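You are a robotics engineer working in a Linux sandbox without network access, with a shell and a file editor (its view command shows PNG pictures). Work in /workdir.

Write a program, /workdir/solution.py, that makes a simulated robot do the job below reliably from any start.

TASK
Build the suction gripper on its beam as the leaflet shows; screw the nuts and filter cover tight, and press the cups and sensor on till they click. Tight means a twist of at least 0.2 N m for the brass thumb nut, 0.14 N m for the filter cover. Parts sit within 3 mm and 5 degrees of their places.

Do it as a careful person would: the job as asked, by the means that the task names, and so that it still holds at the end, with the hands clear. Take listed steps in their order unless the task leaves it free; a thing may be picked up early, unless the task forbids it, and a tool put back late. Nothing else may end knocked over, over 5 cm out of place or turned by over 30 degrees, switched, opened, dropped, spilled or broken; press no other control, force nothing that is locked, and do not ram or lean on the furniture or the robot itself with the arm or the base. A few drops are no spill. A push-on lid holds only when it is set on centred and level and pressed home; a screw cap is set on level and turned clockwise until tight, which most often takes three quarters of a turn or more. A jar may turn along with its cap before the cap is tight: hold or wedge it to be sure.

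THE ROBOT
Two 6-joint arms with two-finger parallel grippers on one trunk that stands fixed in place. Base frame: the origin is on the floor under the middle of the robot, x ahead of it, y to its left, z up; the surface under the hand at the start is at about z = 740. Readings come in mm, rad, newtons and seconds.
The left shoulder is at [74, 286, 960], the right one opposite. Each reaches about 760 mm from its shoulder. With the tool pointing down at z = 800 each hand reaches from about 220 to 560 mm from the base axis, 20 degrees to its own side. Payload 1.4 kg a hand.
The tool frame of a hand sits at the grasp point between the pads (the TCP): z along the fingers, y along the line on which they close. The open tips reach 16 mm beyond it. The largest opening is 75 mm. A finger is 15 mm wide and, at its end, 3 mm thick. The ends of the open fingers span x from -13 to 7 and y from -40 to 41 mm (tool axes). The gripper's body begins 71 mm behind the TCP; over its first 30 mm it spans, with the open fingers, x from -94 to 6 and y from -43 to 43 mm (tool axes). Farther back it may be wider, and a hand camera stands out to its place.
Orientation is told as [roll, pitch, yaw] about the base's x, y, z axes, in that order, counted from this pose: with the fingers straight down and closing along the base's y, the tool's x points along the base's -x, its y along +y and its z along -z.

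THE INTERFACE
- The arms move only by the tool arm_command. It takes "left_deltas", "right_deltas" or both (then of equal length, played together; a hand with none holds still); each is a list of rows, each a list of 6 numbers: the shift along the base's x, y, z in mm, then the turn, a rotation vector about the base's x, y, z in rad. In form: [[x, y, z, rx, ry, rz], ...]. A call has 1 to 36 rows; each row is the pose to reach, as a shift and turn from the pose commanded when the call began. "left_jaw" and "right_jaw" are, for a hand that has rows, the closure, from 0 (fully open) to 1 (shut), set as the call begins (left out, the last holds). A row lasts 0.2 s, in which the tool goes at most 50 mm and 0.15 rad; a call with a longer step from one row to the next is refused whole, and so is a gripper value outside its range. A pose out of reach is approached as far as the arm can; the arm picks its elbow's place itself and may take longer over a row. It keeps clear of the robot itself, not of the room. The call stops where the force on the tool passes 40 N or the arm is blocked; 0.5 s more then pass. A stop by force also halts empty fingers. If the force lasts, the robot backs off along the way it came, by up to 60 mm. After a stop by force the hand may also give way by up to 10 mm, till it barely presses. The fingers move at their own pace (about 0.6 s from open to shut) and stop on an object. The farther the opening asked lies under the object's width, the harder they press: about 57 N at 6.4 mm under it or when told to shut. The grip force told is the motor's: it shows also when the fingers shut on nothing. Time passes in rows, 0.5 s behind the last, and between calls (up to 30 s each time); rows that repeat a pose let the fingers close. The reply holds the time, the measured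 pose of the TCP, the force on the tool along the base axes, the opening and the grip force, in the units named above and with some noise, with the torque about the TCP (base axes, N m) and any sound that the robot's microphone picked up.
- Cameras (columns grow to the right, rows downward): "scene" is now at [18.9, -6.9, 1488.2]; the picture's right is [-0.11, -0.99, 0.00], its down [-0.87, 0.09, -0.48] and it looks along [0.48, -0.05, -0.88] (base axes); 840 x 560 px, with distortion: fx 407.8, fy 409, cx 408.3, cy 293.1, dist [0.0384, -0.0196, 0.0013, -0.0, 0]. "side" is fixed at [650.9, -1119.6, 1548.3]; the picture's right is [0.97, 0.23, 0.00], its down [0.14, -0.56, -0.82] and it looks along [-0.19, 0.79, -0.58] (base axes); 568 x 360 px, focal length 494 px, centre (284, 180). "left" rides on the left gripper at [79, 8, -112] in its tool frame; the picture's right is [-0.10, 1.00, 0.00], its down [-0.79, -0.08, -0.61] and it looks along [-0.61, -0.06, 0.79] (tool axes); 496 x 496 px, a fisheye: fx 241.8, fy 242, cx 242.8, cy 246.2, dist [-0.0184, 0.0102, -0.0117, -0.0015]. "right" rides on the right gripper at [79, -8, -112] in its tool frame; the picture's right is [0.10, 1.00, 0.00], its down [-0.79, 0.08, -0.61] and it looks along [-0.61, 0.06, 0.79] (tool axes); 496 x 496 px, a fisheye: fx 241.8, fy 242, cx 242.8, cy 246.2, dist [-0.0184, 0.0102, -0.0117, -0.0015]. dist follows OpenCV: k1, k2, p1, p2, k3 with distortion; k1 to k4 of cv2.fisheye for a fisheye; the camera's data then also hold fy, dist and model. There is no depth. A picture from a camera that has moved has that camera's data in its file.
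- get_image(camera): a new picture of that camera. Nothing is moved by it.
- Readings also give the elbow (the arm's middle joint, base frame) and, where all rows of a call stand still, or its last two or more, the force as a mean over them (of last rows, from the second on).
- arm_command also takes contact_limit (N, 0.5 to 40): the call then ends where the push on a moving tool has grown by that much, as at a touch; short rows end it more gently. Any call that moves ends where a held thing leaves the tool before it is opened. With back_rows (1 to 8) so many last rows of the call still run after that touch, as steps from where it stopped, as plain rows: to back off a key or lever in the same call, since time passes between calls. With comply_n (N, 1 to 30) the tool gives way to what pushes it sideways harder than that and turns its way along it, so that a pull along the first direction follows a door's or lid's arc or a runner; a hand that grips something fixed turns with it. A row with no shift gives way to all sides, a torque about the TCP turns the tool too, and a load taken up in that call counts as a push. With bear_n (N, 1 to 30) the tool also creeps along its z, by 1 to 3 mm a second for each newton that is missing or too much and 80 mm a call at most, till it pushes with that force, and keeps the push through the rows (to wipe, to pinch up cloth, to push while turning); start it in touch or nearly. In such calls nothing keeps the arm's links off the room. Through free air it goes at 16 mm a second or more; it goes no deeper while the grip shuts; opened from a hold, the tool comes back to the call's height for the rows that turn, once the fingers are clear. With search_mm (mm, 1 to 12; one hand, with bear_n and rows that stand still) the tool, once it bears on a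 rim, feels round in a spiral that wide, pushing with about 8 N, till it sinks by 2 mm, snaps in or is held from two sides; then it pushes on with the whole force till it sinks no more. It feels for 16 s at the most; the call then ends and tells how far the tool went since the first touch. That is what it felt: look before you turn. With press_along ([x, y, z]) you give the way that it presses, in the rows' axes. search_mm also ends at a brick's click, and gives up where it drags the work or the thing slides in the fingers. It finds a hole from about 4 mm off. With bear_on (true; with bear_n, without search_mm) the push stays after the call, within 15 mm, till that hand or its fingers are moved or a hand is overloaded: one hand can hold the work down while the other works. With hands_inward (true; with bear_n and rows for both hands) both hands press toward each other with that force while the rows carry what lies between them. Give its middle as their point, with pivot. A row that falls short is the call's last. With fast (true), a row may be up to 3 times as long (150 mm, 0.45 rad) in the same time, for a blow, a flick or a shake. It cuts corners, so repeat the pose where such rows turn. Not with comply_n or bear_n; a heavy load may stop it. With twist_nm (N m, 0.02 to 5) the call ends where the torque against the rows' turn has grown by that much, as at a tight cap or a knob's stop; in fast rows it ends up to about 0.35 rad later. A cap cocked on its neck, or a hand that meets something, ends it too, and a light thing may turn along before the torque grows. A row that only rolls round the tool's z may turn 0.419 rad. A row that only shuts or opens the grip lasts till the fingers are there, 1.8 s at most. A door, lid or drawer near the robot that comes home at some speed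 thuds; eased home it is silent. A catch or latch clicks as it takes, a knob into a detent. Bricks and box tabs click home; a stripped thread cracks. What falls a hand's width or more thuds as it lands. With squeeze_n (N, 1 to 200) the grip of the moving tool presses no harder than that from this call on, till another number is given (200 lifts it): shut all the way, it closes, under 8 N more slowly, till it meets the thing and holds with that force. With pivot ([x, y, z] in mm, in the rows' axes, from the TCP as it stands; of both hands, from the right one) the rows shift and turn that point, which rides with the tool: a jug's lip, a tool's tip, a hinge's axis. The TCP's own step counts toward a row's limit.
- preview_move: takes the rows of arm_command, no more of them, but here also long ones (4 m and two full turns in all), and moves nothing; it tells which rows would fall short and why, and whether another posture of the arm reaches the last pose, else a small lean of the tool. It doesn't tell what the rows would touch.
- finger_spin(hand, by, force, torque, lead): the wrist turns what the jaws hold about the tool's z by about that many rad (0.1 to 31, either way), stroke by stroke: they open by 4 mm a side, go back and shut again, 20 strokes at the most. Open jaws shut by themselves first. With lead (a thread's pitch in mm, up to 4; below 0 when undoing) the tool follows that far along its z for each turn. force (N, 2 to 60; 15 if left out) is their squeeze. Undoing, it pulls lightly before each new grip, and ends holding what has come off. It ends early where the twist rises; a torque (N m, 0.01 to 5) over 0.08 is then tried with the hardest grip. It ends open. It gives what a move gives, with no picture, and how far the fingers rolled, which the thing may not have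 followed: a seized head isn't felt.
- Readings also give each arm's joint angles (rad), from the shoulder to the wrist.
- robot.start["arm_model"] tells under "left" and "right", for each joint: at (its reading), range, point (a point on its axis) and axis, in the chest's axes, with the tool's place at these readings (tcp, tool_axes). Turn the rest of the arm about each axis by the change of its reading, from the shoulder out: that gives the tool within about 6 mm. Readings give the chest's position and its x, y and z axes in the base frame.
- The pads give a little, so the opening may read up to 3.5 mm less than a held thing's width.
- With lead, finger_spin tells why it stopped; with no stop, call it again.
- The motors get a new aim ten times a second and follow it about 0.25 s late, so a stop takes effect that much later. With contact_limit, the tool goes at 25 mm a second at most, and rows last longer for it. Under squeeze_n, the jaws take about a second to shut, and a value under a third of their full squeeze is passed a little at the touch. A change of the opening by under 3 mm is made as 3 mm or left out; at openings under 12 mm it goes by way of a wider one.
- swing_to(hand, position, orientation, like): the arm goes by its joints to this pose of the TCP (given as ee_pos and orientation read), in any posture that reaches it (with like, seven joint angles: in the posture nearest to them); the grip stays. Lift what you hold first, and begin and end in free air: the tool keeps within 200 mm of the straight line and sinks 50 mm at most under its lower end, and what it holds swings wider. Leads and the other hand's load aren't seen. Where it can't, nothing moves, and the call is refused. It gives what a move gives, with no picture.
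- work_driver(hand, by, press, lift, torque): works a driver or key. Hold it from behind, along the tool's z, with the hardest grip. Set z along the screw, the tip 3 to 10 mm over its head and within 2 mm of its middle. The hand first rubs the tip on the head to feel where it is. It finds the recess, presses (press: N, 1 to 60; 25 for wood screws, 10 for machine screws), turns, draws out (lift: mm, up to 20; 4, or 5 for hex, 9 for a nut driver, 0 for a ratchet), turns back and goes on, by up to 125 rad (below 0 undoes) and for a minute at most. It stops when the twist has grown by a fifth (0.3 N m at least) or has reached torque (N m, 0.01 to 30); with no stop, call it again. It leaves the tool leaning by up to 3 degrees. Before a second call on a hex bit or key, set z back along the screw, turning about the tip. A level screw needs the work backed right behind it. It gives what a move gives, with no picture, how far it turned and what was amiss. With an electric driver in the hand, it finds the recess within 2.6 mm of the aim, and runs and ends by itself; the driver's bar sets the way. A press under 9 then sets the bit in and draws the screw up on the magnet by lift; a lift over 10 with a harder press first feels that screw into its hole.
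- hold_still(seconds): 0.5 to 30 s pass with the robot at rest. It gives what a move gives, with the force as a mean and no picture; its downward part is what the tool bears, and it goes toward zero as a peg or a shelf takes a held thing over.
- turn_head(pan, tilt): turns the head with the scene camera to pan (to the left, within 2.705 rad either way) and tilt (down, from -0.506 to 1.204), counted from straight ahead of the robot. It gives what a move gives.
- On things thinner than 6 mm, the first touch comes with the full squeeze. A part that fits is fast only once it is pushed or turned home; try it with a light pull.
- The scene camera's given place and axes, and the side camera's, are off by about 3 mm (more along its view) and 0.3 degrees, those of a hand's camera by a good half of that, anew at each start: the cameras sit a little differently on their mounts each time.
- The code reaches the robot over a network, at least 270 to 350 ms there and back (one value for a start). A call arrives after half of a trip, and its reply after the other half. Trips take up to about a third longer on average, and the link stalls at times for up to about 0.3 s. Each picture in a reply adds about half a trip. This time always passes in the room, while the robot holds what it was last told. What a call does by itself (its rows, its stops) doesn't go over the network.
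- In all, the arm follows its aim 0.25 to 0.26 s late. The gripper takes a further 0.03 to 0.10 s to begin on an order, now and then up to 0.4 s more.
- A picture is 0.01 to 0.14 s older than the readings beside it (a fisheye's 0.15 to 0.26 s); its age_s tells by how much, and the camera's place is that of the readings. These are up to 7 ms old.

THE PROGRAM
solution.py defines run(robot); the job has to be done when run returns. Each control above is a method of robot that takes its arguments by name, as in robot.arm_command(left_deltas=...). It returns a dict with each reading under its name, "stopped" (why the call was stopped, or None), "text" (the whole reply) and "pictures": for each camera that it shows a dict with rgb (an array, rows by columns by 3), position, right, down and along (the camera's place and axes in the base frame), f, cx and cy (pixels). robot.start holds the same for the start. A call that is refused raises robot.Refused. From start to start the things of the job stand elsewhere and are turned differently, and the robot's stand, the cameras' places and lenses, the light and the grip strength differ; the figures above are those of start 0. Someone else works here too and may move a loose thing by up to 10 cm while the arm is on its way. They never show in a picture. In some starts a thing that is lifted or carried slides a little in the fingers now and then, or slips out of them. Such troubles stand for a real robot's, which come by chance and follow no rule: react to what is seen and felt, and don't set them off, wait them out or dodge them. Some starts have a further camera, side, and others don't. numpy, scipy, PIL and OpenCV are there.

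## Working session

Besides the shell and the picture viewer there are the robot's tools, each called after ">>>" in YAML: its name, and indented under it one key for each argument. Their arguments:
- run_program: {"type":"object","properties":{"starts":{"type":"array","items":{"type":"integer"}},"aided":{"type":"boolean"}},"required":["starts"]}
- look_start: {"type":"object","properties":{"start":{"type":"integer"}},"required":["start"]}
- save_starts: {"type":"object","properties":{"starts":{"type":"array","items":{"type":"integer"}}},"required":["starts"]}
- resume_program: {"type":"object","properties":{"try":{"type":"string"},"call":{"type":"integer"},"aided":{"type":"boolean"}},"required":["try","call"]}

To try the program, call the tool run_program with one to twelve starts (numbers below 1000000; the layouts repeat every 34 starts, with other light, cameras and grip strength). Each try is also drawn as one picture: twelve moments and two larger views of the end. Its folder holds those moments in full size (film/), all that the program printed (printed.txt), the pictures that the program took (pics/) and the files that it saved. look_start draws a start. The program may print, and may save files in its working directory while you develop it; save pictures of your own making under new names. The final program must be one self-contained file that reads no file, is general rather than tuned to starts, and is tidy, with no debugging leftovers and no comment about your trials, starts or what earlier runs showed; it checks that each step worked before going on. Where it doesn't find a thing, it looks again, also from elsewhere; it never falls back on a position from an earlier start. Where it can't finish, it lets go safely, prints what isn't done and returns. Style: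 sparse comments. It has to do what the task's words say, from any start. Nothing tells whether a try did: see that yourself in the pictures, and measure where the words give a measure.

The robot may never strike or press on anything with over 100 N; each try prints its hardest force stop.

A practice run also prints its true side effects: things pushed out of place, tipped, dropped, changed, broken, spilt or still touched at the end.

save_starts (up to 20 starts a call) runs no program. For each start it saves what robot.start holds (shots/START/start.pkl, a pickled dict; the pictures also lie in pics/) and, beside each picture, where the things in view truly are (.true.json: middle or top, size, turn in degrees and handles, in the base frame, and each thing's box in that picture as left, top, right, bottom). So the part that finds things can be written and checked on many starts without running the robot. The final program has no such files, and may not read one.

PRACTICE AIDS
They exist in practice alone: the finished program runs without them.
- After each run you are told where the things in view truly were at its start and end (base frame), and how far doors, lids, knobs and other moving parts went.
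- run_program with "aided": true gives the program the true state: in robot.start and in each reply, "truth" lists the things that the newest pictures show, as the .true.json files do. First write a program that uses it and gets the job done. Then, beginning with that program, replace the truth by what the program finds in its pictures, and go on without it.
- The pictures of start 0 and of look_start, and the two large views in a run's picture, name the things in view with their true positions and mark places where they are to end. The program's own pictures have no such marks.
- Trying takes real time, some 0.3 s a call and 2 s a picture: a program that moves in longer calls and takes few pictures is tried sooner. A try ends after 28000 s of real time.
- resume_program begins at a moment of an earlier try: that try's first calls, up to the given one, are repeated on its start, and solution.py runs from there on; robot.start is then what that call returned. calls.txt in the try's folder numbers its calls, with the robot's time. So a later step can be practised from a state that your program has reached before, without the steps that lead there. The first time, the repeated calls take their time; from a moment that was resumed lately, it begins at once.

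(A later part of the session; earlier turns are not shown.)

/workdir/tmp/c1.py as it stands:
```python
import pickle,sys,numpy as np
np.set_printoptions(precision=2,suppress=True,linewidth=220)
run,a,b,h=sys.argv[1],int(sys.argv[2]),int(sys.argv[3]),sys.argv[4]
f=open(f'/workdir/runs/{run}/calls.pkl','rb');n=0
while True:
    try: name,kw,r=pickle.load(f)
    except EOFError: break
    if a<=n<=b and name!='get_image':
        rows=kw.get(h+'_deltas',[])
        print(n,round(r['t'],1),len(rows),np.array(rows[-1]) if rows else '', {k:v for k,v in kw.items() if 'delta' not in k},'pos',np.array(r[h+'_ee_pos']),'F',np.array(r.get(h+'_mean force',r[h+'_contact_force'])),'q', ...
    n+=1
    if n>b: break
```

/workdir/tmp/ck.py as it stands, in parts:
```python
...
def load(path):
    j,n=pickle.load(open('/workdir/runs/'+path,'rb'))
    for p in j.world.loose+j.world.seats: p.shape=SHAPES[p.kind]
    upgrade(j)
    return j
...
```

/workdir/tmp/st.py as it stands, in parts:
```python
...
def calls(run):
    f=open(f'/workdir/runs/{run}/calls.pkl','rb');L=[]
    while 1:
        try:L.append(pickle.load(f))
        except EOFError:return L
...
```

>>> run_program:
  starts: [66]
  aided: true

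```text
start 66: the program ran to its end; ended at 34 s after 12 calls; force stops 0; side effects: none; picture: runs/053_start66/film.png
truly, at the start (base frame, mm): blue cross arm middle [433.0, 163.0, 763.0], turned -86.0 degrees; blue cross arm middle [678.0, -122.0, 763.0], turned -9.0 degrees; blue cross arm middle [373.0, 319.0, 763.0], turned -25.0 degrees; blue cross arm middle [470.0, 347.0, 763.0], turned 2.0 degrees; white filter element middle [400.0, -289.0, 751.0], turned -22.0 degrees; brass thumb nut middle [709.0, 416.0, 747.0], turned -153.0 degrees; red suction cup middle [519.0, -59.0, 751.0], turned 127.0 degrees; red suction cup middle [509.0, -253.0, 751.0], turned -155.0 degrees; brass thumb nut middle [608.0, 322.0, 755.0], turned -8.0 degrees; red suction cup middle [414.0, -48.0, 759.0], turned -134.0 degrees; red suction cup middle [429.0, -340.0, 751.0], turned 132.0 degrees; brass thumb nut middle [444.0, 68.0, 747.0], turned 139.0 degrees; red suction cup middle [432.0, -211.0, 751.0], turned -81.0 degrees; red suction cup middle [521.0, 109.0, 751.0], turned -123.0 degrees; brass thumb nut middle [659.0, 182.0, 747.0], turned -5.0 degrees; red suction cup middle [684.0, 100.0, 751.0], turned 180.0 degrees
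truly, at the end (base frame, mm): blue cross arm middle [433.0, 163.0, 763.0], turned -86.0 degrees; blue cross arm middle [678.0, -122.0, 763.0], turned -9.0 degrees; blue cross arm middle [373.0, 319.0, 763.0], turned -25.0 degrees; blue cross arm middle [470.0, 347.0, 763.0], turned 2.0 degrees; white filter element middle [400.0, -289.0, 751.0], turned -22.0 degrees; brass thumb nut middle [709.0, 416.0, 747.0], turned -153.0 degrees; red suction cup middle [519.0, -59.0, 751.0], turned 127.0 degrees; red suction cup middle [509.0, -253.0, 751.0], turned -155.0 degrees; brass thumb nut middle [608.0, 322.0, 755.0], turned -8.0 degrees; red suction cup middle [414.0, -48.0, 759.0], turned -134.0 degrees; red suction cup middle [429.0, -340.0, 751.0], turned 132.0 degrees; brass thumb nut middle [444.0, 68.0, 747.0], turned 139.0 degrees; red suction cup middle [432.0, -211.0, 751.0], turned -81.0 degrees; red suction cup middle [521.0, 109.0, 751.0], turned -123.0 degrees; brass thumb nut middle [659.0, 182.0, 747.0], turned -5.0 degrees; red suction cup middle [684.0, 100.0, 751.0], turned 180.0 degrees
08:36:25 08:36:49
```

```bash
cd /workdir; cat runs/050_start{41,43,46,48,59,62,63,65}/log.txt runs/048_start{35,47,52,54,60,78,79,91}/log.txt | grep TROUBLE | sed 's/.*TROUBLE //' | cut -c1-70 | sort | uniq -c | sort -rn; grep -c "thud" runs/050_*/log.txt runs/048_*/log.txt | tr '\n' ' '
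```

```text
     15 Trouble('the cup did not click') 
     10 Trouble('the right arm fell short') 
      9 Trouble('the right hand is held down') 
      9 Moved('the cup has turned in the fingers') 
      7 Trouble('the left hand is held down') 
      6 Trouble('the left arm fell short') 
      6 Moved('a part nearby has been moved') 
      5 Moved('the cup is not in the fingers') 
      4 Moved('the cup is not where it was') 
      3 Trouble('the right hand met something') 
      3 Trouble('the cup does not find its pin') 
      3 Moved('the sensor lies the other way up') 
      3 Moved('the sensor is not where it was') 
      3 Moved('the nut is not where it was') 
      3 Moved('the cup has slid off its pin') 
      3 Moved('the cross arm is not in the fingers') 
      2 Trouble('the hand does not get to the sensor') 
      2 Trouble('the hand does not get to the cup') 
      2 Moved('the nut is not in the fingers') 
      2 Moved('no room for the fingers at the nut') 
      1 Trouble('the nut is not tight') 
      1 Trouble('the nut does not sit on its seat') 
      1 Trouble('the hand does not get to the nut') 
      1 Trouble('the fingers did not take the nut') 
      1 Trouble('the fingers did not take the cross arm') 
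      1 Trouble('the filter does not sit on its seat') 
      1 Trouble('the cup does not sit on its seat') 
      1 Trouble('no place for the cup') 
      1 Moved('the nut has turned in the fingers') 
      1 Moved('the filter is not where it was') 
      1 Moved('the cup has shifted in the fingers') 
      1 Moved('no room for the fingers at the cup') 
runs/050_start41/log.txt:0 runs/050_start42/log.txt:0 runs/050_start43/log.txt:0 runs/050_start46/log.txt:0 runs/050_start48/log.txt:0 runs/050_start50/log.txt:0 runs/050_start55/log.txt:2 runs/050_start59/log.txt:0 runs/050_start62/log.txt:0 runs/050_start63/log.txt:0 runs/050_start65/log.txt:0 runs/050_start66/log.txt:0 runs/048_start35/log.txt:0 runs/048_start38/log.txt:1 runs/048_start47/log.txt:0 runs/048_start52/log.txt:1 runs/048_start54/log.txt:0 runs/048_start60/log.txt:0 runs/048_start61/log.txt:1 runs/048_start67/log.txt:0 runs/048_start70/log.txt:0 runs/048_start78/log.txt:0 runs/048_start79/log.txt:0 runs/048_start91/log.txt:0 
```

```bash
cd /workdir; for d in runs/050_* runs/048_*; do awk -v d=${d:5} '/=====| press | screw /{last=$0} /thud/{print d, $1, substr(last,1,150)}' $d/log.txt; done | sed 's/h((0, 0, 13), None, 0)//; s/  */ /g' | cut -c1-170
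```

```text
050_start55 1091 1066 2384.6 ===== 4.3 cup at [ 723. -244.] tilt 0 right o39 pick(15,50) -> SEAT [598. 22.] (30,50)
050_start55 1257 1238 2713.4 press cup left [-22.5 35. ]
048_start38 1119 1040 2448.4 ===== 0.1 cup at [ 458. -234.] tilt 0 right o39 pick(7,20) -> SEAT [481. -71.] (30,20)
048_start52 1463 1439 3093.9 ===== 0.2 cup at [463. 14.] tilt 0 left o39 pick(-45,20) -> SEAT [532. 71.] (-22,20)
048_start61 588 541 1368.4 ===== 2.9 nut at [513. 391.] tilt 0 left o42 pick(15,45) -> SEAT [ 493. -152.] (-45,45)
```

```bash
cd /workdir; for d in runs/050_* runs/048_*; do awk -v d=${d:5} '/=====| press | screw /{last=$0} /held down|fell short|met something/{if(/TROUBLE/)print d, $1, $5,$6,$7,$8, "|", substr(last,1,130)}' $d/log.txt; done | sed 's/h((0, 0, 13), None, 0)//; s/  */ /g' | cut -c1-170
```

```text
050_start41 1290 left hand is held | 1274 2629.5 press cup left [-37.5 55. ]
050_start50 930 right arm fell short') | 910 2316.4 screw nut right [50. 60. -7.5]
050_start59 1243 left hand is held | 1227 2671.6 press cup left [-22.5 60. ]
050_start59 1433 right hand is held | 1421 3016.2 press cup right [37.5 30. ]
050_start62 86 left arm fell short') | 70 182.3 ===== 16.2 nut at [669. 30.] tilt 0 left o42 pick(-22,40) -> [480. 280.] (0,40)
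050_start62 1069 right hand is held | 1047 2548.0 press cup right [30. 60.]
050_start65 1076 right hand met something') | 1072 2342.6 ===== unload 4.8 cup at [546. 25.] tilt 2 right o37 pick(37,55) -> [332. 82.] (45,55)
048_start35 1026 right hand is held | 1013 2351.6 press cup right [22.5 50. ]
048_start35 1044 left hand is held | 1028 2387.8 press cup left [-30. 55.]
048_start47 916 left hand is held | 902 2286.5 press cup left [-22.5 45. ]
048_start47 994 right hand is held | 978 2420.7 press cup right [22.5 50. ]
048_start47 1013 left hand is held | 996 2466.2 press cup left [-30. 55.]
048_start47 1034 right hand is held | 1015 2516.8 press cup right [60. 60.]
048_start47 1057 right hand is held | 1036 2569.3 press cup right [-15. 65.]
048_start52 1210 left hand is held | 1196 2646.3 press cup left [-15. 40.]
048_start52 1574 right hand is held | 1556 3318.8 press cup right [82.5 40. ]
048_start52 1578 right hand is held | 1556 3318.8 press cup right [82.5 40. ]
048_start70 881 left hand met something') | 786 1812.0 screw nut left [ 45. 15. -67.5]
048_start70 952 left hand is held | 936 2239.2 ===== 8.4 nut at [720. 221.] tilt 0 left o42 pick(0,50) -> SEAT [596. -78.] (-38,50)
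048_start70 958 left hand met something') | 954 2274.9 ===== 11.6 nut at [717. 220.] tilt 0 left o42 pick(-15,50) -> SEAT [596. -78.] (-38,50)
048_start70 996 left hand met something') | 974 2307.2 ===== 18.5 nut at [721. 218.] tilt 0 left h((0, 0, 13), None, 4.5) o42 pick(-30,55) -> SEAT [596. -78.] (-38,55
048_start78 537 right arm fell short') | 534 1363.7 ===== 5.2 nut at [196. 112.] tilt 0 right o42 pick(150,50) -> SEAT [ 450. -164.] (22,50
048_start78 545 right arm fell short') | 540 1374.6 ===== 9.2 nut at [196. 112.] tilt 0 right o42 pick(150,50) -> SEAT [ 450. -164.] (22,50
048_start78 551 left arm fell short') | 548 1389.5 ===== 10.6 nut at [195. 112.] tilt 0 left o42 pick(-38,-30) -> [305. 100.] (-90,-30)
048_start78 556 left arm fell short') | 554 1408.5 ===== 12.3 nut at [195. 112.] tilt 0 left o42 pick(15,-35) -> [305. 100.] (-90,-35)
048_start78 565 right arm fell short') | 559 1420.3 ===== 12.8 nut at [195. 112.] tilt 0 right o42 pick(165,45) -> SEAT [ 450. -164.] (22,45
048_start78 566 right arm fell short') | 559 1420.3 ===== 12.8 nut at [195. 112.] tilt 0 right o42 pick(165,45) -> SEAT [ 450. -164.] (22,45
048_start78 569 right arm fell short') | 568 1443.6 ===== 12.9 nut at [195. 110.] tilt 0 left h((0, 0, 13), None, 4.5) o34 pick(-128,55) -> SEAT [ 450. -164.] (-52
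048_start78 573 right arm fell short') | 572 1451.5 ===== 13.5 nut at [195. 110.] tilt 0 right o42 pick(-7,-35) -> [292. -12.] (105,-35)
048_start78 579 left arm fell short') | 575 1463.9 ===== 14.9 nut at [195. 110.] tilt 0 left o34 pick(-52,-30) -> [305. 100.] (-90,-30)
048_start78 585 right arm fell short') | 582 1485.2 ===== 15.6 nut at [195. 110.] tilt 0 right o34 pick(135,55) -> SEAT [ 450. -164.] (15,55
048_start78 592 left arm fell short') | 588 1504.2 ===== 16.3 nut at [195. 110.] tilt 0 left o42 pick(22,-35) -> [305. 100.] (-90,-35)
048_start78 598 left arm fell short') | 595 1524.5 ===== 16.9 nut at [195. 110.] tilt 0 left h((0, 0, 13), None, 4.5) o34 pick(-128,55) -> SEAT [ 450. -164.] (-52
048_start78 817 right hand is held | 798 2019.1 press cup right [45. 40.]
048_start78 860 left hand is held | 846 2133.0 press cup left [37.5 30. ]
048_start78 1272 right arm fell short') | 1268 2822.8 ===== 6.5 cup at [ 220. -193.] tilt 0 right h((0, 0, 13), None, 5.5) o39 pick(83,0) -> [292. 50.] (60,0)
048_start78 1277 right arm fell short') | 1274 2835.9 ===== 8.2 cup at [ 220. -192.] tilt 0 right h((0, 0, 13), None, 5.5) o39 pick(90,25) -> SEAT [396. 114.] (52,2
048_start78 1288 right arm fell short') | 1280 2847.7 ===== 10.4 cup at [ 220. -192.] tilt 0 right h((0, 0, 13), None, 5.5) o39 pick(-82,-5) -> [292. 50.] (60,-5)
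048_start78 1406 right hand met something') | 1397 3052.4 ===== 3.7 cover at [381. -38.] tilt 0 right h((0, 0, 24), None, 0) o46 pick(135,0) -> SEAT [ 450. -224.] (7,0)
048_start78 1415 right hand met something') | 1408 3077.1 ===== 3.6 cover at [381. -38.] tilt 0 right h((0, 0, 24), None, 0) o46 pick(-30,30) -> SEAT [ 450. -224.] (7,30)
```

```bash
cd /workdir; for x in "050_start59 1421 1445 right" "050_start62 1047 1080 right" "050_start59 1227 1255 left"; do set -- $x; awk -v a=$2 -v b=$3 '$1>=a && $1<=b' runs/$1/log.txt | grep -vE "look " | cut -c1-150; done; python3 tmp/c1.py 050_start59 1428 1437 right | cut -c1-190;  python3 tmp/c1.py 050_start62 1060 1072 right | cut -c1-190; python3 tmp/c1.py 050_start59 1238 1246 left | cut -c1-190
```

```text
1421 3016.2 checkpoint cpu 97
1421 3016.2 press cup right [37.5 30. ]
1429 3030.4 above [-1.19  0.55 27.17] 3.11
1430 3032.0 touch [-1.44  0.56 25.73]
1431 3035.4    ! heard=snap
1431 3035.4   force 19 0.1 [ -6.5    0.18 -17.92] [ 1.73 -1.2  -1.6 ]
1433 3039.9 TROUBLE Trouble('the right hand is held down') 
1435 3043.4    ! stopped=stopped in row 7 (right hand): the held thing left the tool; the commanded pose is now the measured one stopped in row 7 (rig
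1436 3044.6 checkpoint cpu 98
1436 3044.6 =====   1.1 cup       at [ 317. -114.] tilt 0 left h((0, 0, 13), None, 0) o39 pick(-7,15) -> SEAT [490. 126.] (-22,15)
1439 3054.6   refit cup 0.68 76 [ 0.61  1.97  0.12 -0.    0.   -0.  ] [ 317.37 -113.86  751.53]
1441 3057.5   refit cup 0.4 83 [-2.16 -1.39  0.18  0.   -0.   -0.  ] [ 317.98 -111.89  751.64]
1441 3057.5    absent? cup [ 317.98 -111.89  751.64] 0.4 83.0 1.0
1441 3057.5   flipped? 0.13 84
1047 2548.0   measure cup 0.73 76 [-0.33  0.68  1.99 -1.35  0.19 -0.  ]
1047 2548.0 checkpoint cpu 89
1047 2548.0 press cup right [30. 60.]
1057 2564.4 above [ 0.63 -0.01 28.79] 1.99
1058 2566.1 touch [-0.66  0.02 21.73]
1059 2570.4   force 19 0.1 [ 0.91 -0.1   0.37] [-1.8  -0.12  2.  ]
1060 2574.9   force 23 0.1 [ 1.9  -1.69 -1.82] [3.31 0.75 2.1 ]
1061 2579.4   force 25 0.25 [ 2.09 -3.07 -2.08] [-0.84  0.14  3.4 ]
1062 2582.3    ! stopped=stopped in row 10 (right hand): the arm was blocked (hand on something outside); the commanded pose is now the measured one s
1063 2583.7   force 28 0 [ 2.5  -3.46 -0.07] [-5.89  0.21  1.36]
1064 2586.4    ! stopped=stopped in row 9 (right hand): the arm was blocked (hand on something outside); the commanded pose is now the measured one st
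1065 2587.8   force 28 0.35 [ 8.58 -6.64 -1.53] [3.38 0.04 2.2 ]
1066 2590.3    ! stopped=stopped in row 9 (right hand): the arm was blocked (hand on something outside); the commanded pose is now the measured one st
1067 2591.8   force 32 0.15 [ 6.93 -5.74  1.46] [-2.25  0.36  2.14]
1069 2596.3 TROUBLE Trouble('the right hand is held down') 
1071 2600.2 checkpoint cpu 89
1071 2600.2 press cup right [30. 60.]
1074 2603.9   search 0.6 835 0.6 835 [0. 0. 0. 0. 0. 0.]
1078 2611.5 above [-0.99 -0.22 26.87] 1.99
1079 2613.2 touch [-0.81 -0.22 25.06]
1080 2617.5    ! heard=snap
1080 2617.5   force 19 0.1 [-5.01  0.05 -4.33] [-9.42 -0.09  8.1 ]
1227 2671.6 checkpoint cpu 86
1227 2671.6 press cup left [-22.5  60. ]
1230 2680.6   search 0.6 839 0.6 839 [0. 0. 0. 0. 0. 0.]
1233 2686.6 above [ 1.72 -0.17 26.74] 1.92
1234 2688.3 touch [ 0.85 -0.24 22.87]
1235 2692.0   force 19 0.1 [ 0.46  0.04 -0.29] [-0.95 -0.06  3.1 ]
1236 2696.3   force 23 0.1 [ 0.95  0.8  -1.76] [0.24 0.74 3.  ]
1237 2700.5   force 25 0.25 [ 2.34  1.44 -2.21] [ 0.28 -0.43  2.4 ]
1238 2703.6    ! stopped=stopped in row 12 (left hand): the arm was blocked (hand on something outside); the commanded pose is now the measured one st
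1239 2705.2   force 28 0 [-1.87  1.14 -2.37] [-3.41 -0.01  1.92]
1240 2708.2    ! stopped=stopped in row 11 (left hand): the arm was blocked (hand on something outside); the commanded pose is now the measured one he
1241 2709.7   force 28 0.35 [ 5.25  4.84 -5.52] [3.39 0.26 1.67]
1243 2714.2 TROUBLE Trouble('the left hand is held down') 
1245 2717.8 checkpoint cpu 87
1245 2717.8 =====   0.1 cup       at [ 416. -437.] tilt 0 right h((0, 0, 13), None, 0) o39 pick(-22,20) -> SEAT [490. -58.] (30,20)
1246 2722.7   aim lost [-12.88  -4.81  56.96 -31.14   7.34 -25.78] [-1. -1. -1.  1.  1.  0.] [ 0.8 -1.1  0.1]
1249 2728.1   refit cup 0.91 82 [ 2.05 -0.8   0.55 -0.   -0.   -0.  ] [ 415.8  -437.01  751.53]
1251 2730.8   search 0.37 246 0.8 267 [ 1.35 -2.85 -0.15 -0.52 -0.21 -0.14]
1251 2730.8   refit cup 0.74 94 [-3.79  1.14 -0.   -0.   -0.   -0.  ] [ 417.85 -437.81  752.07]
1252 2734.4 at grasp [-0.28  0.88 -0.45  0.01  0.27  0.18]
1255 2740.4 closed 20.4 1.5 [([411.0, -449.0, 751.0], 0, 169.0, [740.0, 763.0])]
1428 3028.8 3 [ 0.1  -0.13  0.   -0.   -0.   -0.  ] {'fast': True} pos [488.   18.8 852.7] F [-0.5 -0.4  1.3] q [0.642, 0.81, 1.23, 0.6, 1.567, -0.037] None
1429 3030.4 3 [ 0.  0.  0.  0.  0. -0.] {'fast': True} pos [487.9  18.9 852.7] F [-0.6 -0.6  0.3] q [0.642, 0.81, 1.23, 0.6, 1.569, -0.037] None
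1430 3032.0 4 [ -4.27  -3.6  -24.37  -0.03   0.04  -0.  ] {} pos [487.6  19.  851.2] F [-3.4 -2.1  2.5] q [0.642, 0.813, 1.229, 0.6, 1.569, -0.037] None
1431 3035.4 12 [-2.13 -0.59 13.05  0.01 -0.01  0.  ] {} pos [481.9  15.8 833.8] F [ 2.1  0.1 -1.6] q [0.642, 0.845, 1.232, 0.609, 1.562, -0.037] None
1432 3037.6 7 [ 0.16  1.93 13.98 -0.    0.    0.01] {} pos [482.3  16.  839.3] F [ 1.8  0.  -7.3] q [0.644, 0.845, 1.21, 0.635, 1.567, -0.038] None
1433 3039.9 7 [ 0.2   0.15  4.93 -0.    0.   -0.  ] {} pos [482.5  15.2 844. ] F [ 2.1  1.8 -8.1] q [0.644, 0.845, 1.189, 0.665, 1.569, -0.038] None
1434 3041.1 2 [ -0.17  -1.68 -17.13  -0.01   0.01  -0.  ] {} pos [482.6  15.  843. ] F [ 0.   0.4 -3.7] q [0.644, 0.846, 1.189, 0.665, 1.571, -0.038] None
1435 3043.4 8 [-0.52  0.65 31.17  0.   -0.    0.  ] {} pos [484.5  16.8 879.4] F [ 1.4  1.8 -0.7] q [0.644, 0.815, 1.101, 0.768, 1.569, -0.038] stopped in row 7 (right hand): the held thing 
1436 3044.6 1 [-1.89 -0.8  -2.99 -0.    0.01  0.  ] {} pos [482.5  14.8 875.7] F [-0.1  1.8  0.9] q [0.644, 0.817, 1.11, 0.768, 1.569, -0.038] None
1437 3049.4 19 [-214.36 -356.45   99.95   -0.12    0.37   -0.65] {} pos [ 268.8 -340.5  977. ] F [-0.2  0.9 -0.3] q [-0.161, -0.127, 1.946, 1.253, 1.56, -0.194] None
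1060 2574.9 18 [-1.69 -1.16 -4.07 -0.01  0.01 -0.  ] {} pos [637.9  22.5 857.6] F [2.5 2.3 2.1] q [0.499, 0.969, 1.269, -0.199, 1.552, 0.066] None
1061 2579.4 18 [ 1.04 -1.41 -0.33 -0.   -0.   -0.  ] {} pos [638.9  21.3 856.6] F [-0.8 -0.3  3.4] q [0.497, 0.97, 1.269, -0.201, 1.552, 0.065] None
1062 2582.3 21 [-4.55  0.44 -5.96 -0.01  0.02  0.01] {} pos [631.3  18.3 855.6] F [-3.9 -0.9  3.6] q [0.499, 0.946, 1.309, -0.199, 1.553, 0.059] stopped in row 10 (right hand): the arm was b
1063 2583.7 3 [2.59 6.13 6.51 0.03 0.01 0.  ] {} pos [637.6  23.9 858.5] F [-5.21 -2.75  1.36] q [0.501, 0.97, 1.255, -0.178, 1.552, 0.066] None
1064 2586.4 19 [ -8.02  -9.61 -25.95  -0.04   0.06  -0.01] {} pos [644.7  19.8 854.2] F [-4.3 -2.3  2.1] q [0.496, 0.998, 1.216, -0.162, 1.569, 0.065] stopped in row 9 (right hand): the arm 
1065 2587.8 3 [-10.63   3.93   7.67   0.03   0.01   0.02] {} pos [644.5  23.8 858.2] F [2.93 1.68 2.2 ] q [0.499, 0.997, 1.206, -0.157, 1.56, 0.066] None
1066 2590.3 21 [-12.08  -9.59 -31.87  -0.05   0.08  -0.01] {} pos [638.   20.3 855.4] F [-4.3 -2.1  2.3] q [0.499, 0.976, 1.248, -0.161, 1.56, 0.063] stopped in row 9 (right hand): the arm w
1067 2591.8 3 [-3.81  3.76  7.24  0.03  0.    0.01] {} pos [641.7  25.  859.5] F [-2.14 -0.79  2.14] q [0.501, 0.986, 1.216, -0.154, 1.555, 0.065] None
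1068 2594.1 7 [ 7.56  0.09 23.33 -0.01 -0.01 -0.01] {} pos [639.3  22.5 862.6] F [-0.8 -0.4 -0.1] q [0.501, 0.983, 1.173, -0.063, 1.559, 0.065] None
1069 2596.3 7 [-3.07 -1.68  1.02 -0.02  0.04  0.  ] {} pos [637.1  21.3 869.5] F [-1.9 -1.4 -0.4] q [0.501, 0.981, 1.119, 0.037, 1.557, 0.065] None
1070 2597.6 2 [-1.89  0.38 -3.78 -0.    0.01  0.  ] {} pos [636.9  21.6 869.2] F [-3.2 -1.4  0.1] q [0.501, 0.981, 1.119, 0.037, 1.557, 0.065] None
1071 2600.2 8 [ 0.09 -1.55 29.76 -0.   -0.   -0.  ] {} pos [634.7  20.2 886.8] F [3.  1.3 0.2] q [0.501, 0.958, 1.075, 0.124, 1.557, 0.065] None
1072 2602.3 6 [ -4.41   6.76 -16.69   0.07  -0.07   0.02] {} pos [628.6  23.  866.4] F [-3.2 -1.   0.3] q [0.504, 0.932, 1.272, -0.127, 1.546, 0.086] None
1238 2703.6 21 [-4.48 -0.09 -5.56  0.    0.02 -0.  ] {} pos [586.3 116.9 846.1] F [0.  0.3 3.8] q [0.318, 0.654, 1.868, -0.424, 1.513, -0.012] stopped in row 12 (left hand): the arm was bloc
1239 2705.2 3 [ 4.41 -2.28  9.14 -0.   -0.02 -0.01] {} pos [589.1 115.8 850. ] F [-3.17  1.26  1.92] q [0.318, 0.653, 1.864, -0.436, 1.511, -0.012] None
1240 2708.2 18 [ -9.85   6.06 -20.25   0.03   0.06   0.01] {} pos [596.8 119.1 843.8] F [-0.8 -0.7  3. ] q [0.314, 0.686, 1.822, -0.412, 1.531, -0.012] stopped in row 11 (left hand): the arm
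1241 2709.7 3 [-6.13 -4.34 11.39 -0.01 -0.02 -0.03] {} pos [596.6 115.6 846.7] F [ 3.26 -0.97  1.67] q [0.318, 0.681, 1.836, -0.443, 1.525, -0.012] None
1242 2711.9 7 [ 6.86  3.53 16.13  0.01 -0.01  0.02] {} pos [589.2 118.9 852. ] F [-0.5 -0.4 -0.8] q [0.318, 0.646, 1.836, -0.367, 1.527, -0.012] None
1243 2714.2 7 [-7.37  2.4   5.28  0.01  0.04 -0.  ] {} pos [580.5 121.9 855.7] F [-0.1 -0.3 -0.2] q [0.318, 0.614, 1.834, -0.288, 1.525, -0.012] None
1244 2715.4 2 [-12.01   1.51 -14.9    0.01   0.04  -0.  ] {} pos [575.2 123.  849.5] F [ 1.6 -0.7 -0.7] q [0.318, 0.614, 1.85, -0.288, 1.525, -0.012] None
1245 2717.8 8 [-4.34  3.82 23.84  0.01  0.01  0.01] {} pos [565.8 127.2 865.1] F [ 1.2 -0.3 -1.5] q [0.316, 0.553, 1.848, -0.19, 1.525, -0.014] None
1246 2722.7 17 [-311.23  195.19   95.76    0.16    0.87    0.35] {} pos [259.7 324.7 966.4] F [ 0.8 -1.1  0.1] q [-0.099, -0.173, 2.026, 1.213, 1.574, -0.089] None
```

```bash
cd /workdir; cat > tmp/c2.py <<'E'
import sys,pickle,numpy as np
d,a,b,h=sys.argv[1],int(sys.argv[2]),int(sys.argv[3]),sys.argv[4]
f=open(f'/workdir/runs/{d}/calls.pkl','rb');n=-1
while n<b:
    name,kw,r=pickle.load(f);n+=1
    if n>=a and h+'_opening' in r:
        p=np.array(r[h+'_ee_pos'])
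        T=[(t['centre'],t['tilt']) for t in r.get('truth') or [] if 'cup' in t['name'] and np.hypot(*(np.array(t['centre'])-p)[:2])<45]
        print(n,name[:7],p,'open',r[h+'_opening'],r[h+'_grip_force'],'F',r[h+'_contact_force'],r.get('heard'),T,(r['stopped'] or '')[:60])
E
python3 tmp/c2.py 050_start55 1248 1258 left;echo; python3 tmp/c2.py 050_start59 1429 1436 right; echo; python3 tmp/c2.py 050_start55 1220 1229 left; ls runs/050_start55/pics | grep -E "^12(4|5)"
```

```text
1248 arm_com [593.8 109.2 863.1] open 2.6 7.1 F [0.8, -2.2, -0.4] None [([599.0, 119.0, 828.0], 8)] 
1249 arm_com [593.1 109.2 861.1] open 2.6 7.3 F [-2.5, -0.6, 1.5] None [([599.0, 119.0, 828.0], 7)] 
1250 arm_com [594.9 106.9 856.4] open 3.0 8.9 F [-1.4, 0.1, 3.0] None [([602.0, 117.0, 824.0], 4)] 
1251 arm_com [595.2 106.6 856.1] open 3.3 9.1 F [-0.5, -0.2, 3.7] None [([602.0, 117.0, 824.0], 6)] 
1252 arm_com [596.1 105.9 855.1] open 3.3 9.6 F [-1.9, -0.3, 3.2] None [([603.0, 117.0, 824.0], 8)] 
1253 arm_com [594.5 106.  855.8] open 3.3 10.0 F [-1.6, 0.7, 2.7] None [([602.0, 117.0, 825.0], 7)] 
1254 arm_com [597.9 106.1 855.7] open 3.6 10.5 F [-1.3, 0.9, 2.8] None [([604.0, 117.0, 824.0], 9)] 
1255 arm_com [596.7 105.6 854.6] open 3.6 11.0 F [0.2, 0.1, 2.6] None [([603.0, 116.0, 824.0], 9)] 
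1256 arm_com [597.2 106.7 874.1] open 3.0 8.3 F [-0.4, -1.0, -0.4] None [([603.0, 117.0, 840.0], 6)] 
1257 arm_com [597.2 106.7 874. ] open 50.2 0.1 F [-2.3, 0.3, -0.7] thud [([585.0, 107.0, 750.0], 76)] 

1429 arm_com [487.9  18.9 852.7] open 20.2 11.9 F [-0.6, -0.6, 0.3] None [([488.0, 22.0, 827.0], 1)] 
1430 arm_com [487.6  19.  851.2] open 20.2 12.0 F [-3.4, -2.1, 2.5] None [([488.0, 22.0, 827.0], 0)] 
1431 arm_com [481.9  15.8 833.8] open 20.8 10.1 F [2.1, 0.1, -1.6] snap [([485.0, 22.0, 824.0], 2)] 
1432 arm_com [482.3  16.  839.3] open 20.8 9.9 F [1.8, 0.0, -7.3] None [([488.0, 22.0, 826.0], 1)] 
1433 arm_com [482.5  15.2 844. ] open 20.6 9.0 F [2.1, 1.8, -8.1] None [([489.0, 22.0, 827.0], 2)] 
1434 arm_com [482.6  15.  843. ] open 20.6 9.6 F [0.0, 0.4, -3.7] None [([489.0, 22.0, 827.0], 2)] 
1435 arm_com [484.5  16.8 879.4] open 6.9 0.1 F [1.4, 1.8, -0.7] None [([487.0, 22.0, 825.0], 0)] stopped in row 7 (right hand): the held thing left the tool;
1436 arm_com [482.5  14.8 875.7] open 0.0 1.2 F [-0.1, 1.8, 0.9] None [([487.0, 22.0, 825.0], 0)] 

1220 arm_com [596.4 109.2 864.4] open 0.0 5.6 F [1.4, -0.1, 0.3] None [([599.0, 118.0, 827.0], 0)] 
1221 arm_com [594.9 109.3 857. ] open 0.0 6.0 F [-4.3, 2.2, 1.0] None [([599.0, 117.0, 827.0], 6)] 
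1222 arm_com [596.3 108.8 853.4] open 0.0 5.0 F [-0.9, 0.9, 2.7] None [([602.0, 117.0, 824.0], 7)] 
1223 arm_com [596.7 108.2 853.1] open 0.0 4.8 F [-2.9, 1.0, 1.9] None [([603.0, 116.0, 824.0], 7)] 
1224 arm_com [597.8 108.9 853.3] open 0.0 5.5 F [-1.0, 0.6, 4.4] None [([603.0, 117.0, 824.0], 8)] 
1225 arm_com [596.9 108.1 853. ] open 0.0 5.6 F [2.8, -0.2, 4.6] None [([603.0, 116.0, 824.0], 8)] 
1226 arm_com [598.6 109.7 852.9] open 0.0 5.0 F [-1.5, 0.5, 4.1] None [([603.0, 117.0, 824.0], 8)] 
1227 arm_com [598.4 111.3 852.2] open 0.0 5.9 F [-2.2, 0.2, 1.6] None [([603.0, 117.0, 823.0], 7)] 
1228 arm_com [598.2 110.4 872.1] open 0.0 5.4 F [1.3, -0.8, -0.4] None [([599.0, 117.0, 827.0], 0)] 
1229 arm_com [598.2 110.4 871.8] open 50.2 0.2 F [0.2, 0.2, 0.2] None [([599.0, 117.0, 827.0], 0)] 
1241_left.json
1241_left.png
1243_left.json
1243_left.png
1250_left.json
1250_left.png
1252_left.json
1252_left.png
1255_left.json
1255_left.png
1257_left.json
1257_left.png
1259_left.json
1259_left.png
```

```bash
cd /workdir; python3 tmp/c2.py 050_start55 1237 1248 left;echo; python3 tmp/c2.py 050_start59 1420 1429 right; awk '$1>=1238 && $1<=1248' runs/050_start55/log.txt | cut -c1-140;  awk '$1>=1421 && $1<=1429' runs/050_start59/log.txt | cut -c1-140; cat > tmp/po.py <<'E'
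import glob,re,sys,pickle,numpy as np
for d in sorted(sum([glob.glob(f'/workdir/runs/{a}') for a in sys.argv[1:]],[])):
    L=open(d+'/log.txt').read().split('\n');want={};hand=None
    for l in L:
        if ' press cup' in l or ' press sensor' in l: hand=l.split()[4];nf=0
        if ' touch [' in l: k=int(l.split()[0]);want[k]=[hand,0,None]
        if '  force ' in l: want[k][1]+=1
        if 'heard=snap' in l and want and int(l.split()[0])-k<12: want[k][2]=True
    f=open(d+'/calls.pkl','rb');n=-1;out=[]
    while want and n<max(want):
        name,kw,r=pickle.load(f);n+=1
        if n in want: h,nf,ok=want[n];out.append(f"{r[h+'_opening']}/{nf}{'' if ok else '!'}")
    print(d[-11:],*out)
E
python3 tmp/po.py "050_*" "048_*"
```

```text
1237 arm_com [600.5 113.7 880. ] open 74.9 0.1 F [4.0, -0.6, 0.6] None [([599.0, 117.0, 827.0], 0)] 
1238 arm_com [603.  111.7 910.4] open 74.9 0.1 F [3.1, -1.5, 1.0] None [([599.0, 117.0, 827.0], 0)] 
1239 arm_com [594.1 109.1 876.4] open 74.9 0.1 F [1.6, -0.2, 0.1] None [([599.0, 117.0, 827.0], 0)] 
1240 arm_com [594.1 108.9 876.4] open 57.1 0.1 F [1.6, -0.2, 0.1] None [([599.0, 117.0, 827.0], 0)] 
1242 arm_com [595.2 113.8 862.5] open 18.2 0.2 F [-0.9, -1.1, 0.3] None [([599.0, 118.0, 827.0], 6)] 
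1243 arm_com [593.8 109.4 862.8] open 2.6 6.7 F [0.1, -1.0, 0.0] None [([599.0, 119.0, 828.0], 8)] 
1244 arm_com [593.7 109.1 862.8] open 2.6 7.3 F [-1.4, -1.3, 0.2] None [([599.0, 119.0, 828.0], 8)] 
1245 arm_com [593.8 109.1 863. ] open 2.6 7.1 F [0.4, -0.6, 0.2] None [([599.0, 119.0, 828.0], 8)] 
1246 arm_com [593.8 109.  863. ] open 2.6 6.5 F [0.2, -1.2, 0.1] None [([599.0, 119.0, 828.0], 8)] 
1247 arm_com [593.7 109.1 863. ] open 2.6 6.3 F [-1.1, -1.1, -0.3] None [([599.0, 119.0, 828.0], 8)] 
1248 arm_com [593.8 109.2 863.1] open 2.6 7.1 F [0.8, -2.2, -0.4] None [([599.0, 119.0, 828.0], 8)] 

1420 arm_com [487.3  21.8 868.2] open 74.5 0.2 F [0.8, 0.4, -0.3] None [([488.0, 22.0, 827.0], 0)] 
1421 arm_com [486.7  21.6 895.1] open 74.5 0.1 F [-3.7, -1.2, -1.0] None [([488.0, 22.0, 827.0], 0)] 
1422 arm_com [486.   23.6 870.7] open 74.5 0.1 F [0.4, 0.3, 0.1] None [([488.0, 22.0, 827.0], 0)] 
1423 arm_com [485.8  24.  870.7] open 59.6 0.0 F [-1.4, -0.8, 0.3] None [([488.0, 22.0, 827.0], 0)] 
1425 arm_com [487.8  18.9 852.6] open 20.2 12.5 F [0.5, -0.4, 0.0] None [([487.0, 22.0, 827.0], 0)] 
1426 arm_com [487.7  19.1 852.6] open 20.2 12.1 F [-0.1, 0.0, 0.6] None [([488.0, 22.0, 827.0], 0)] 
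1427 arm_com [488.   18.8 852.7] open 20.2 12.4 F [0.9, 0.8, 0.4] None [([488.0, 22.0, 827.0], 0)] 
1428 arm_com [488.   18.8 852.7] open 20.2 12.4 F [-0.5, -0.4, 1.3] None [([488.0, 22.0, 827.0], 1)] 
1429 arm_com [487.9  18.9 852.7] open 20.2 11.9 F [-0.6, -0.6, 0.3] None [([488.0, 22.0, 827.0], 1)] 
1238 2713.4 checkpoint cpu 135
1238 2713.4 press cup left [-22.5  35. ]
1241 2718.4 look left 0.67 [-0.43 -1.6  -0.5  -0.07  0.    0.08]
1248 2729.5 above [-1.12 -1.4  27.55] 1.91
1421 3016.2 checkpoint cpu 97
1421 3016.2 press cup right [37.5 30. ]
1424 3021.5 look right 0.71 [-0.55  0.95 -0.21  0.06 -0.08  0.07]
1429 3030.4 above [-1.19  0.55 27.17] 3.11
048_start35 0.0/1 0.0/1 0.0/5! 0.0/5 0.0/3 0.0/2 0.0/4 0.0/2 0.0/4
048_start38 0.0/2 0.0/6! 0.2/2 0.0/1 0.0/2 0.0/6! 0.0/4 0.0/2
048_start47 0.0/1 0.0/5 0.0/5 0.0/6! 0.0/5! 0.0/6! 0.0/5 0.0/1 0.0/1 0.0/1 0.0/3
048_start52 0.0/1 0.0/2 0.0/6! 0.0/1 0.0/4 0.0/1 0.0/6! 0.0/1 0.0/3! 0.0/3! 0.0/5! 0.0/1! 0.0/1 0.0/2
048_start54 0.0/2 0.0/2 0.0/2 0.0/2 0.0/2 0.0/2 0.0/2 0.0/4
048_start60 0.0/2 0.0/1 0.0/2 0.0/5 0.0/1 0.0/2 0.0/1 0.0/2
048_start61
048_start67 0.0/6! 0.0/5! 0.0/6! 0.0/6! 0.3/6! 0.0/6! 0.3/5 0.0/2 0.0/2 0.0/4! 0.0/2 0.0/6! 0.0/2 0.0/1 0.0/2
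048_start70
048_start78 0.0/6! 0.0/6! 0.0/2! 20.3/2 0.0/2 0.0/2 0.0/2 0.0/2 0.0/2 0.0/1 0.0/4
048_start79 0.0/6! 0.0/3 0.0/1 0.0/1 0.0/2 0.0/6! 0.0/2 0.0/2 0.0/1 0.0/4
048_start91 0.0/2 0.0/2 0.0/2 0.0/5 0.0/3 0.0/1 0.0/1 0.0/2
050_start41 0.0/1 0.0/2 0.0/2 0.0/5! 0.0/6! 0.0/5 0.0/3 0.0/6! 0.0/1 0.0/1 0.0/1
050_start42 0.0/2 0.0/2 0.0/2 0.0/6! 20.0/1 0.0/1 0.0/2 0.0/5 0.0/1
050_start43 0.0/2 0.0/2 0.0/2 0.0/1 0.0/1 0.0/1 0.0/2 0.0/2
050_start46 0.0/2 0.0/3 0.0/2 0.0/6! 0.4/2 0.0/2 0.0/1 0.0/2 0.0/4
050_start48 0.0/6! 0.0/2 0.0/2 0.0/2 0.0/2 0.0/1 0.0/1 0.0/2 0.0/7
050_start50 0.0/2 0.0/5 0.0/5 0.0/2 0.0/1 0.0/1
050_start55 0.0/1 0.0/2 0.0/6! 2.6/6! 0.0/1 0.0/1 0.0/1 0.0/2
050_start59 0.0/2 0.0/1 0.0/2 0.0/6! 0.0/6! 0.4/5 0.0/2 0.0/2 0.0/6! 20.2/1 0.0/4
050_start62 0.0/4 0.0/3 0.0/6! 20.4/1 0.0/6! 0.0/1 0.0/1 0.0/1 0.0/2 0.0/7
050_start63 0.0/2 0.0/2 0.0/2 0.0/1 0.0/2 0.0/1 0.0/2 0.0/3
050_start65 0.0/2 0.0/2 0.0/1 0.0/1 0.0/2 0.0/2 0.0/5 0.0/4
050_start66
```

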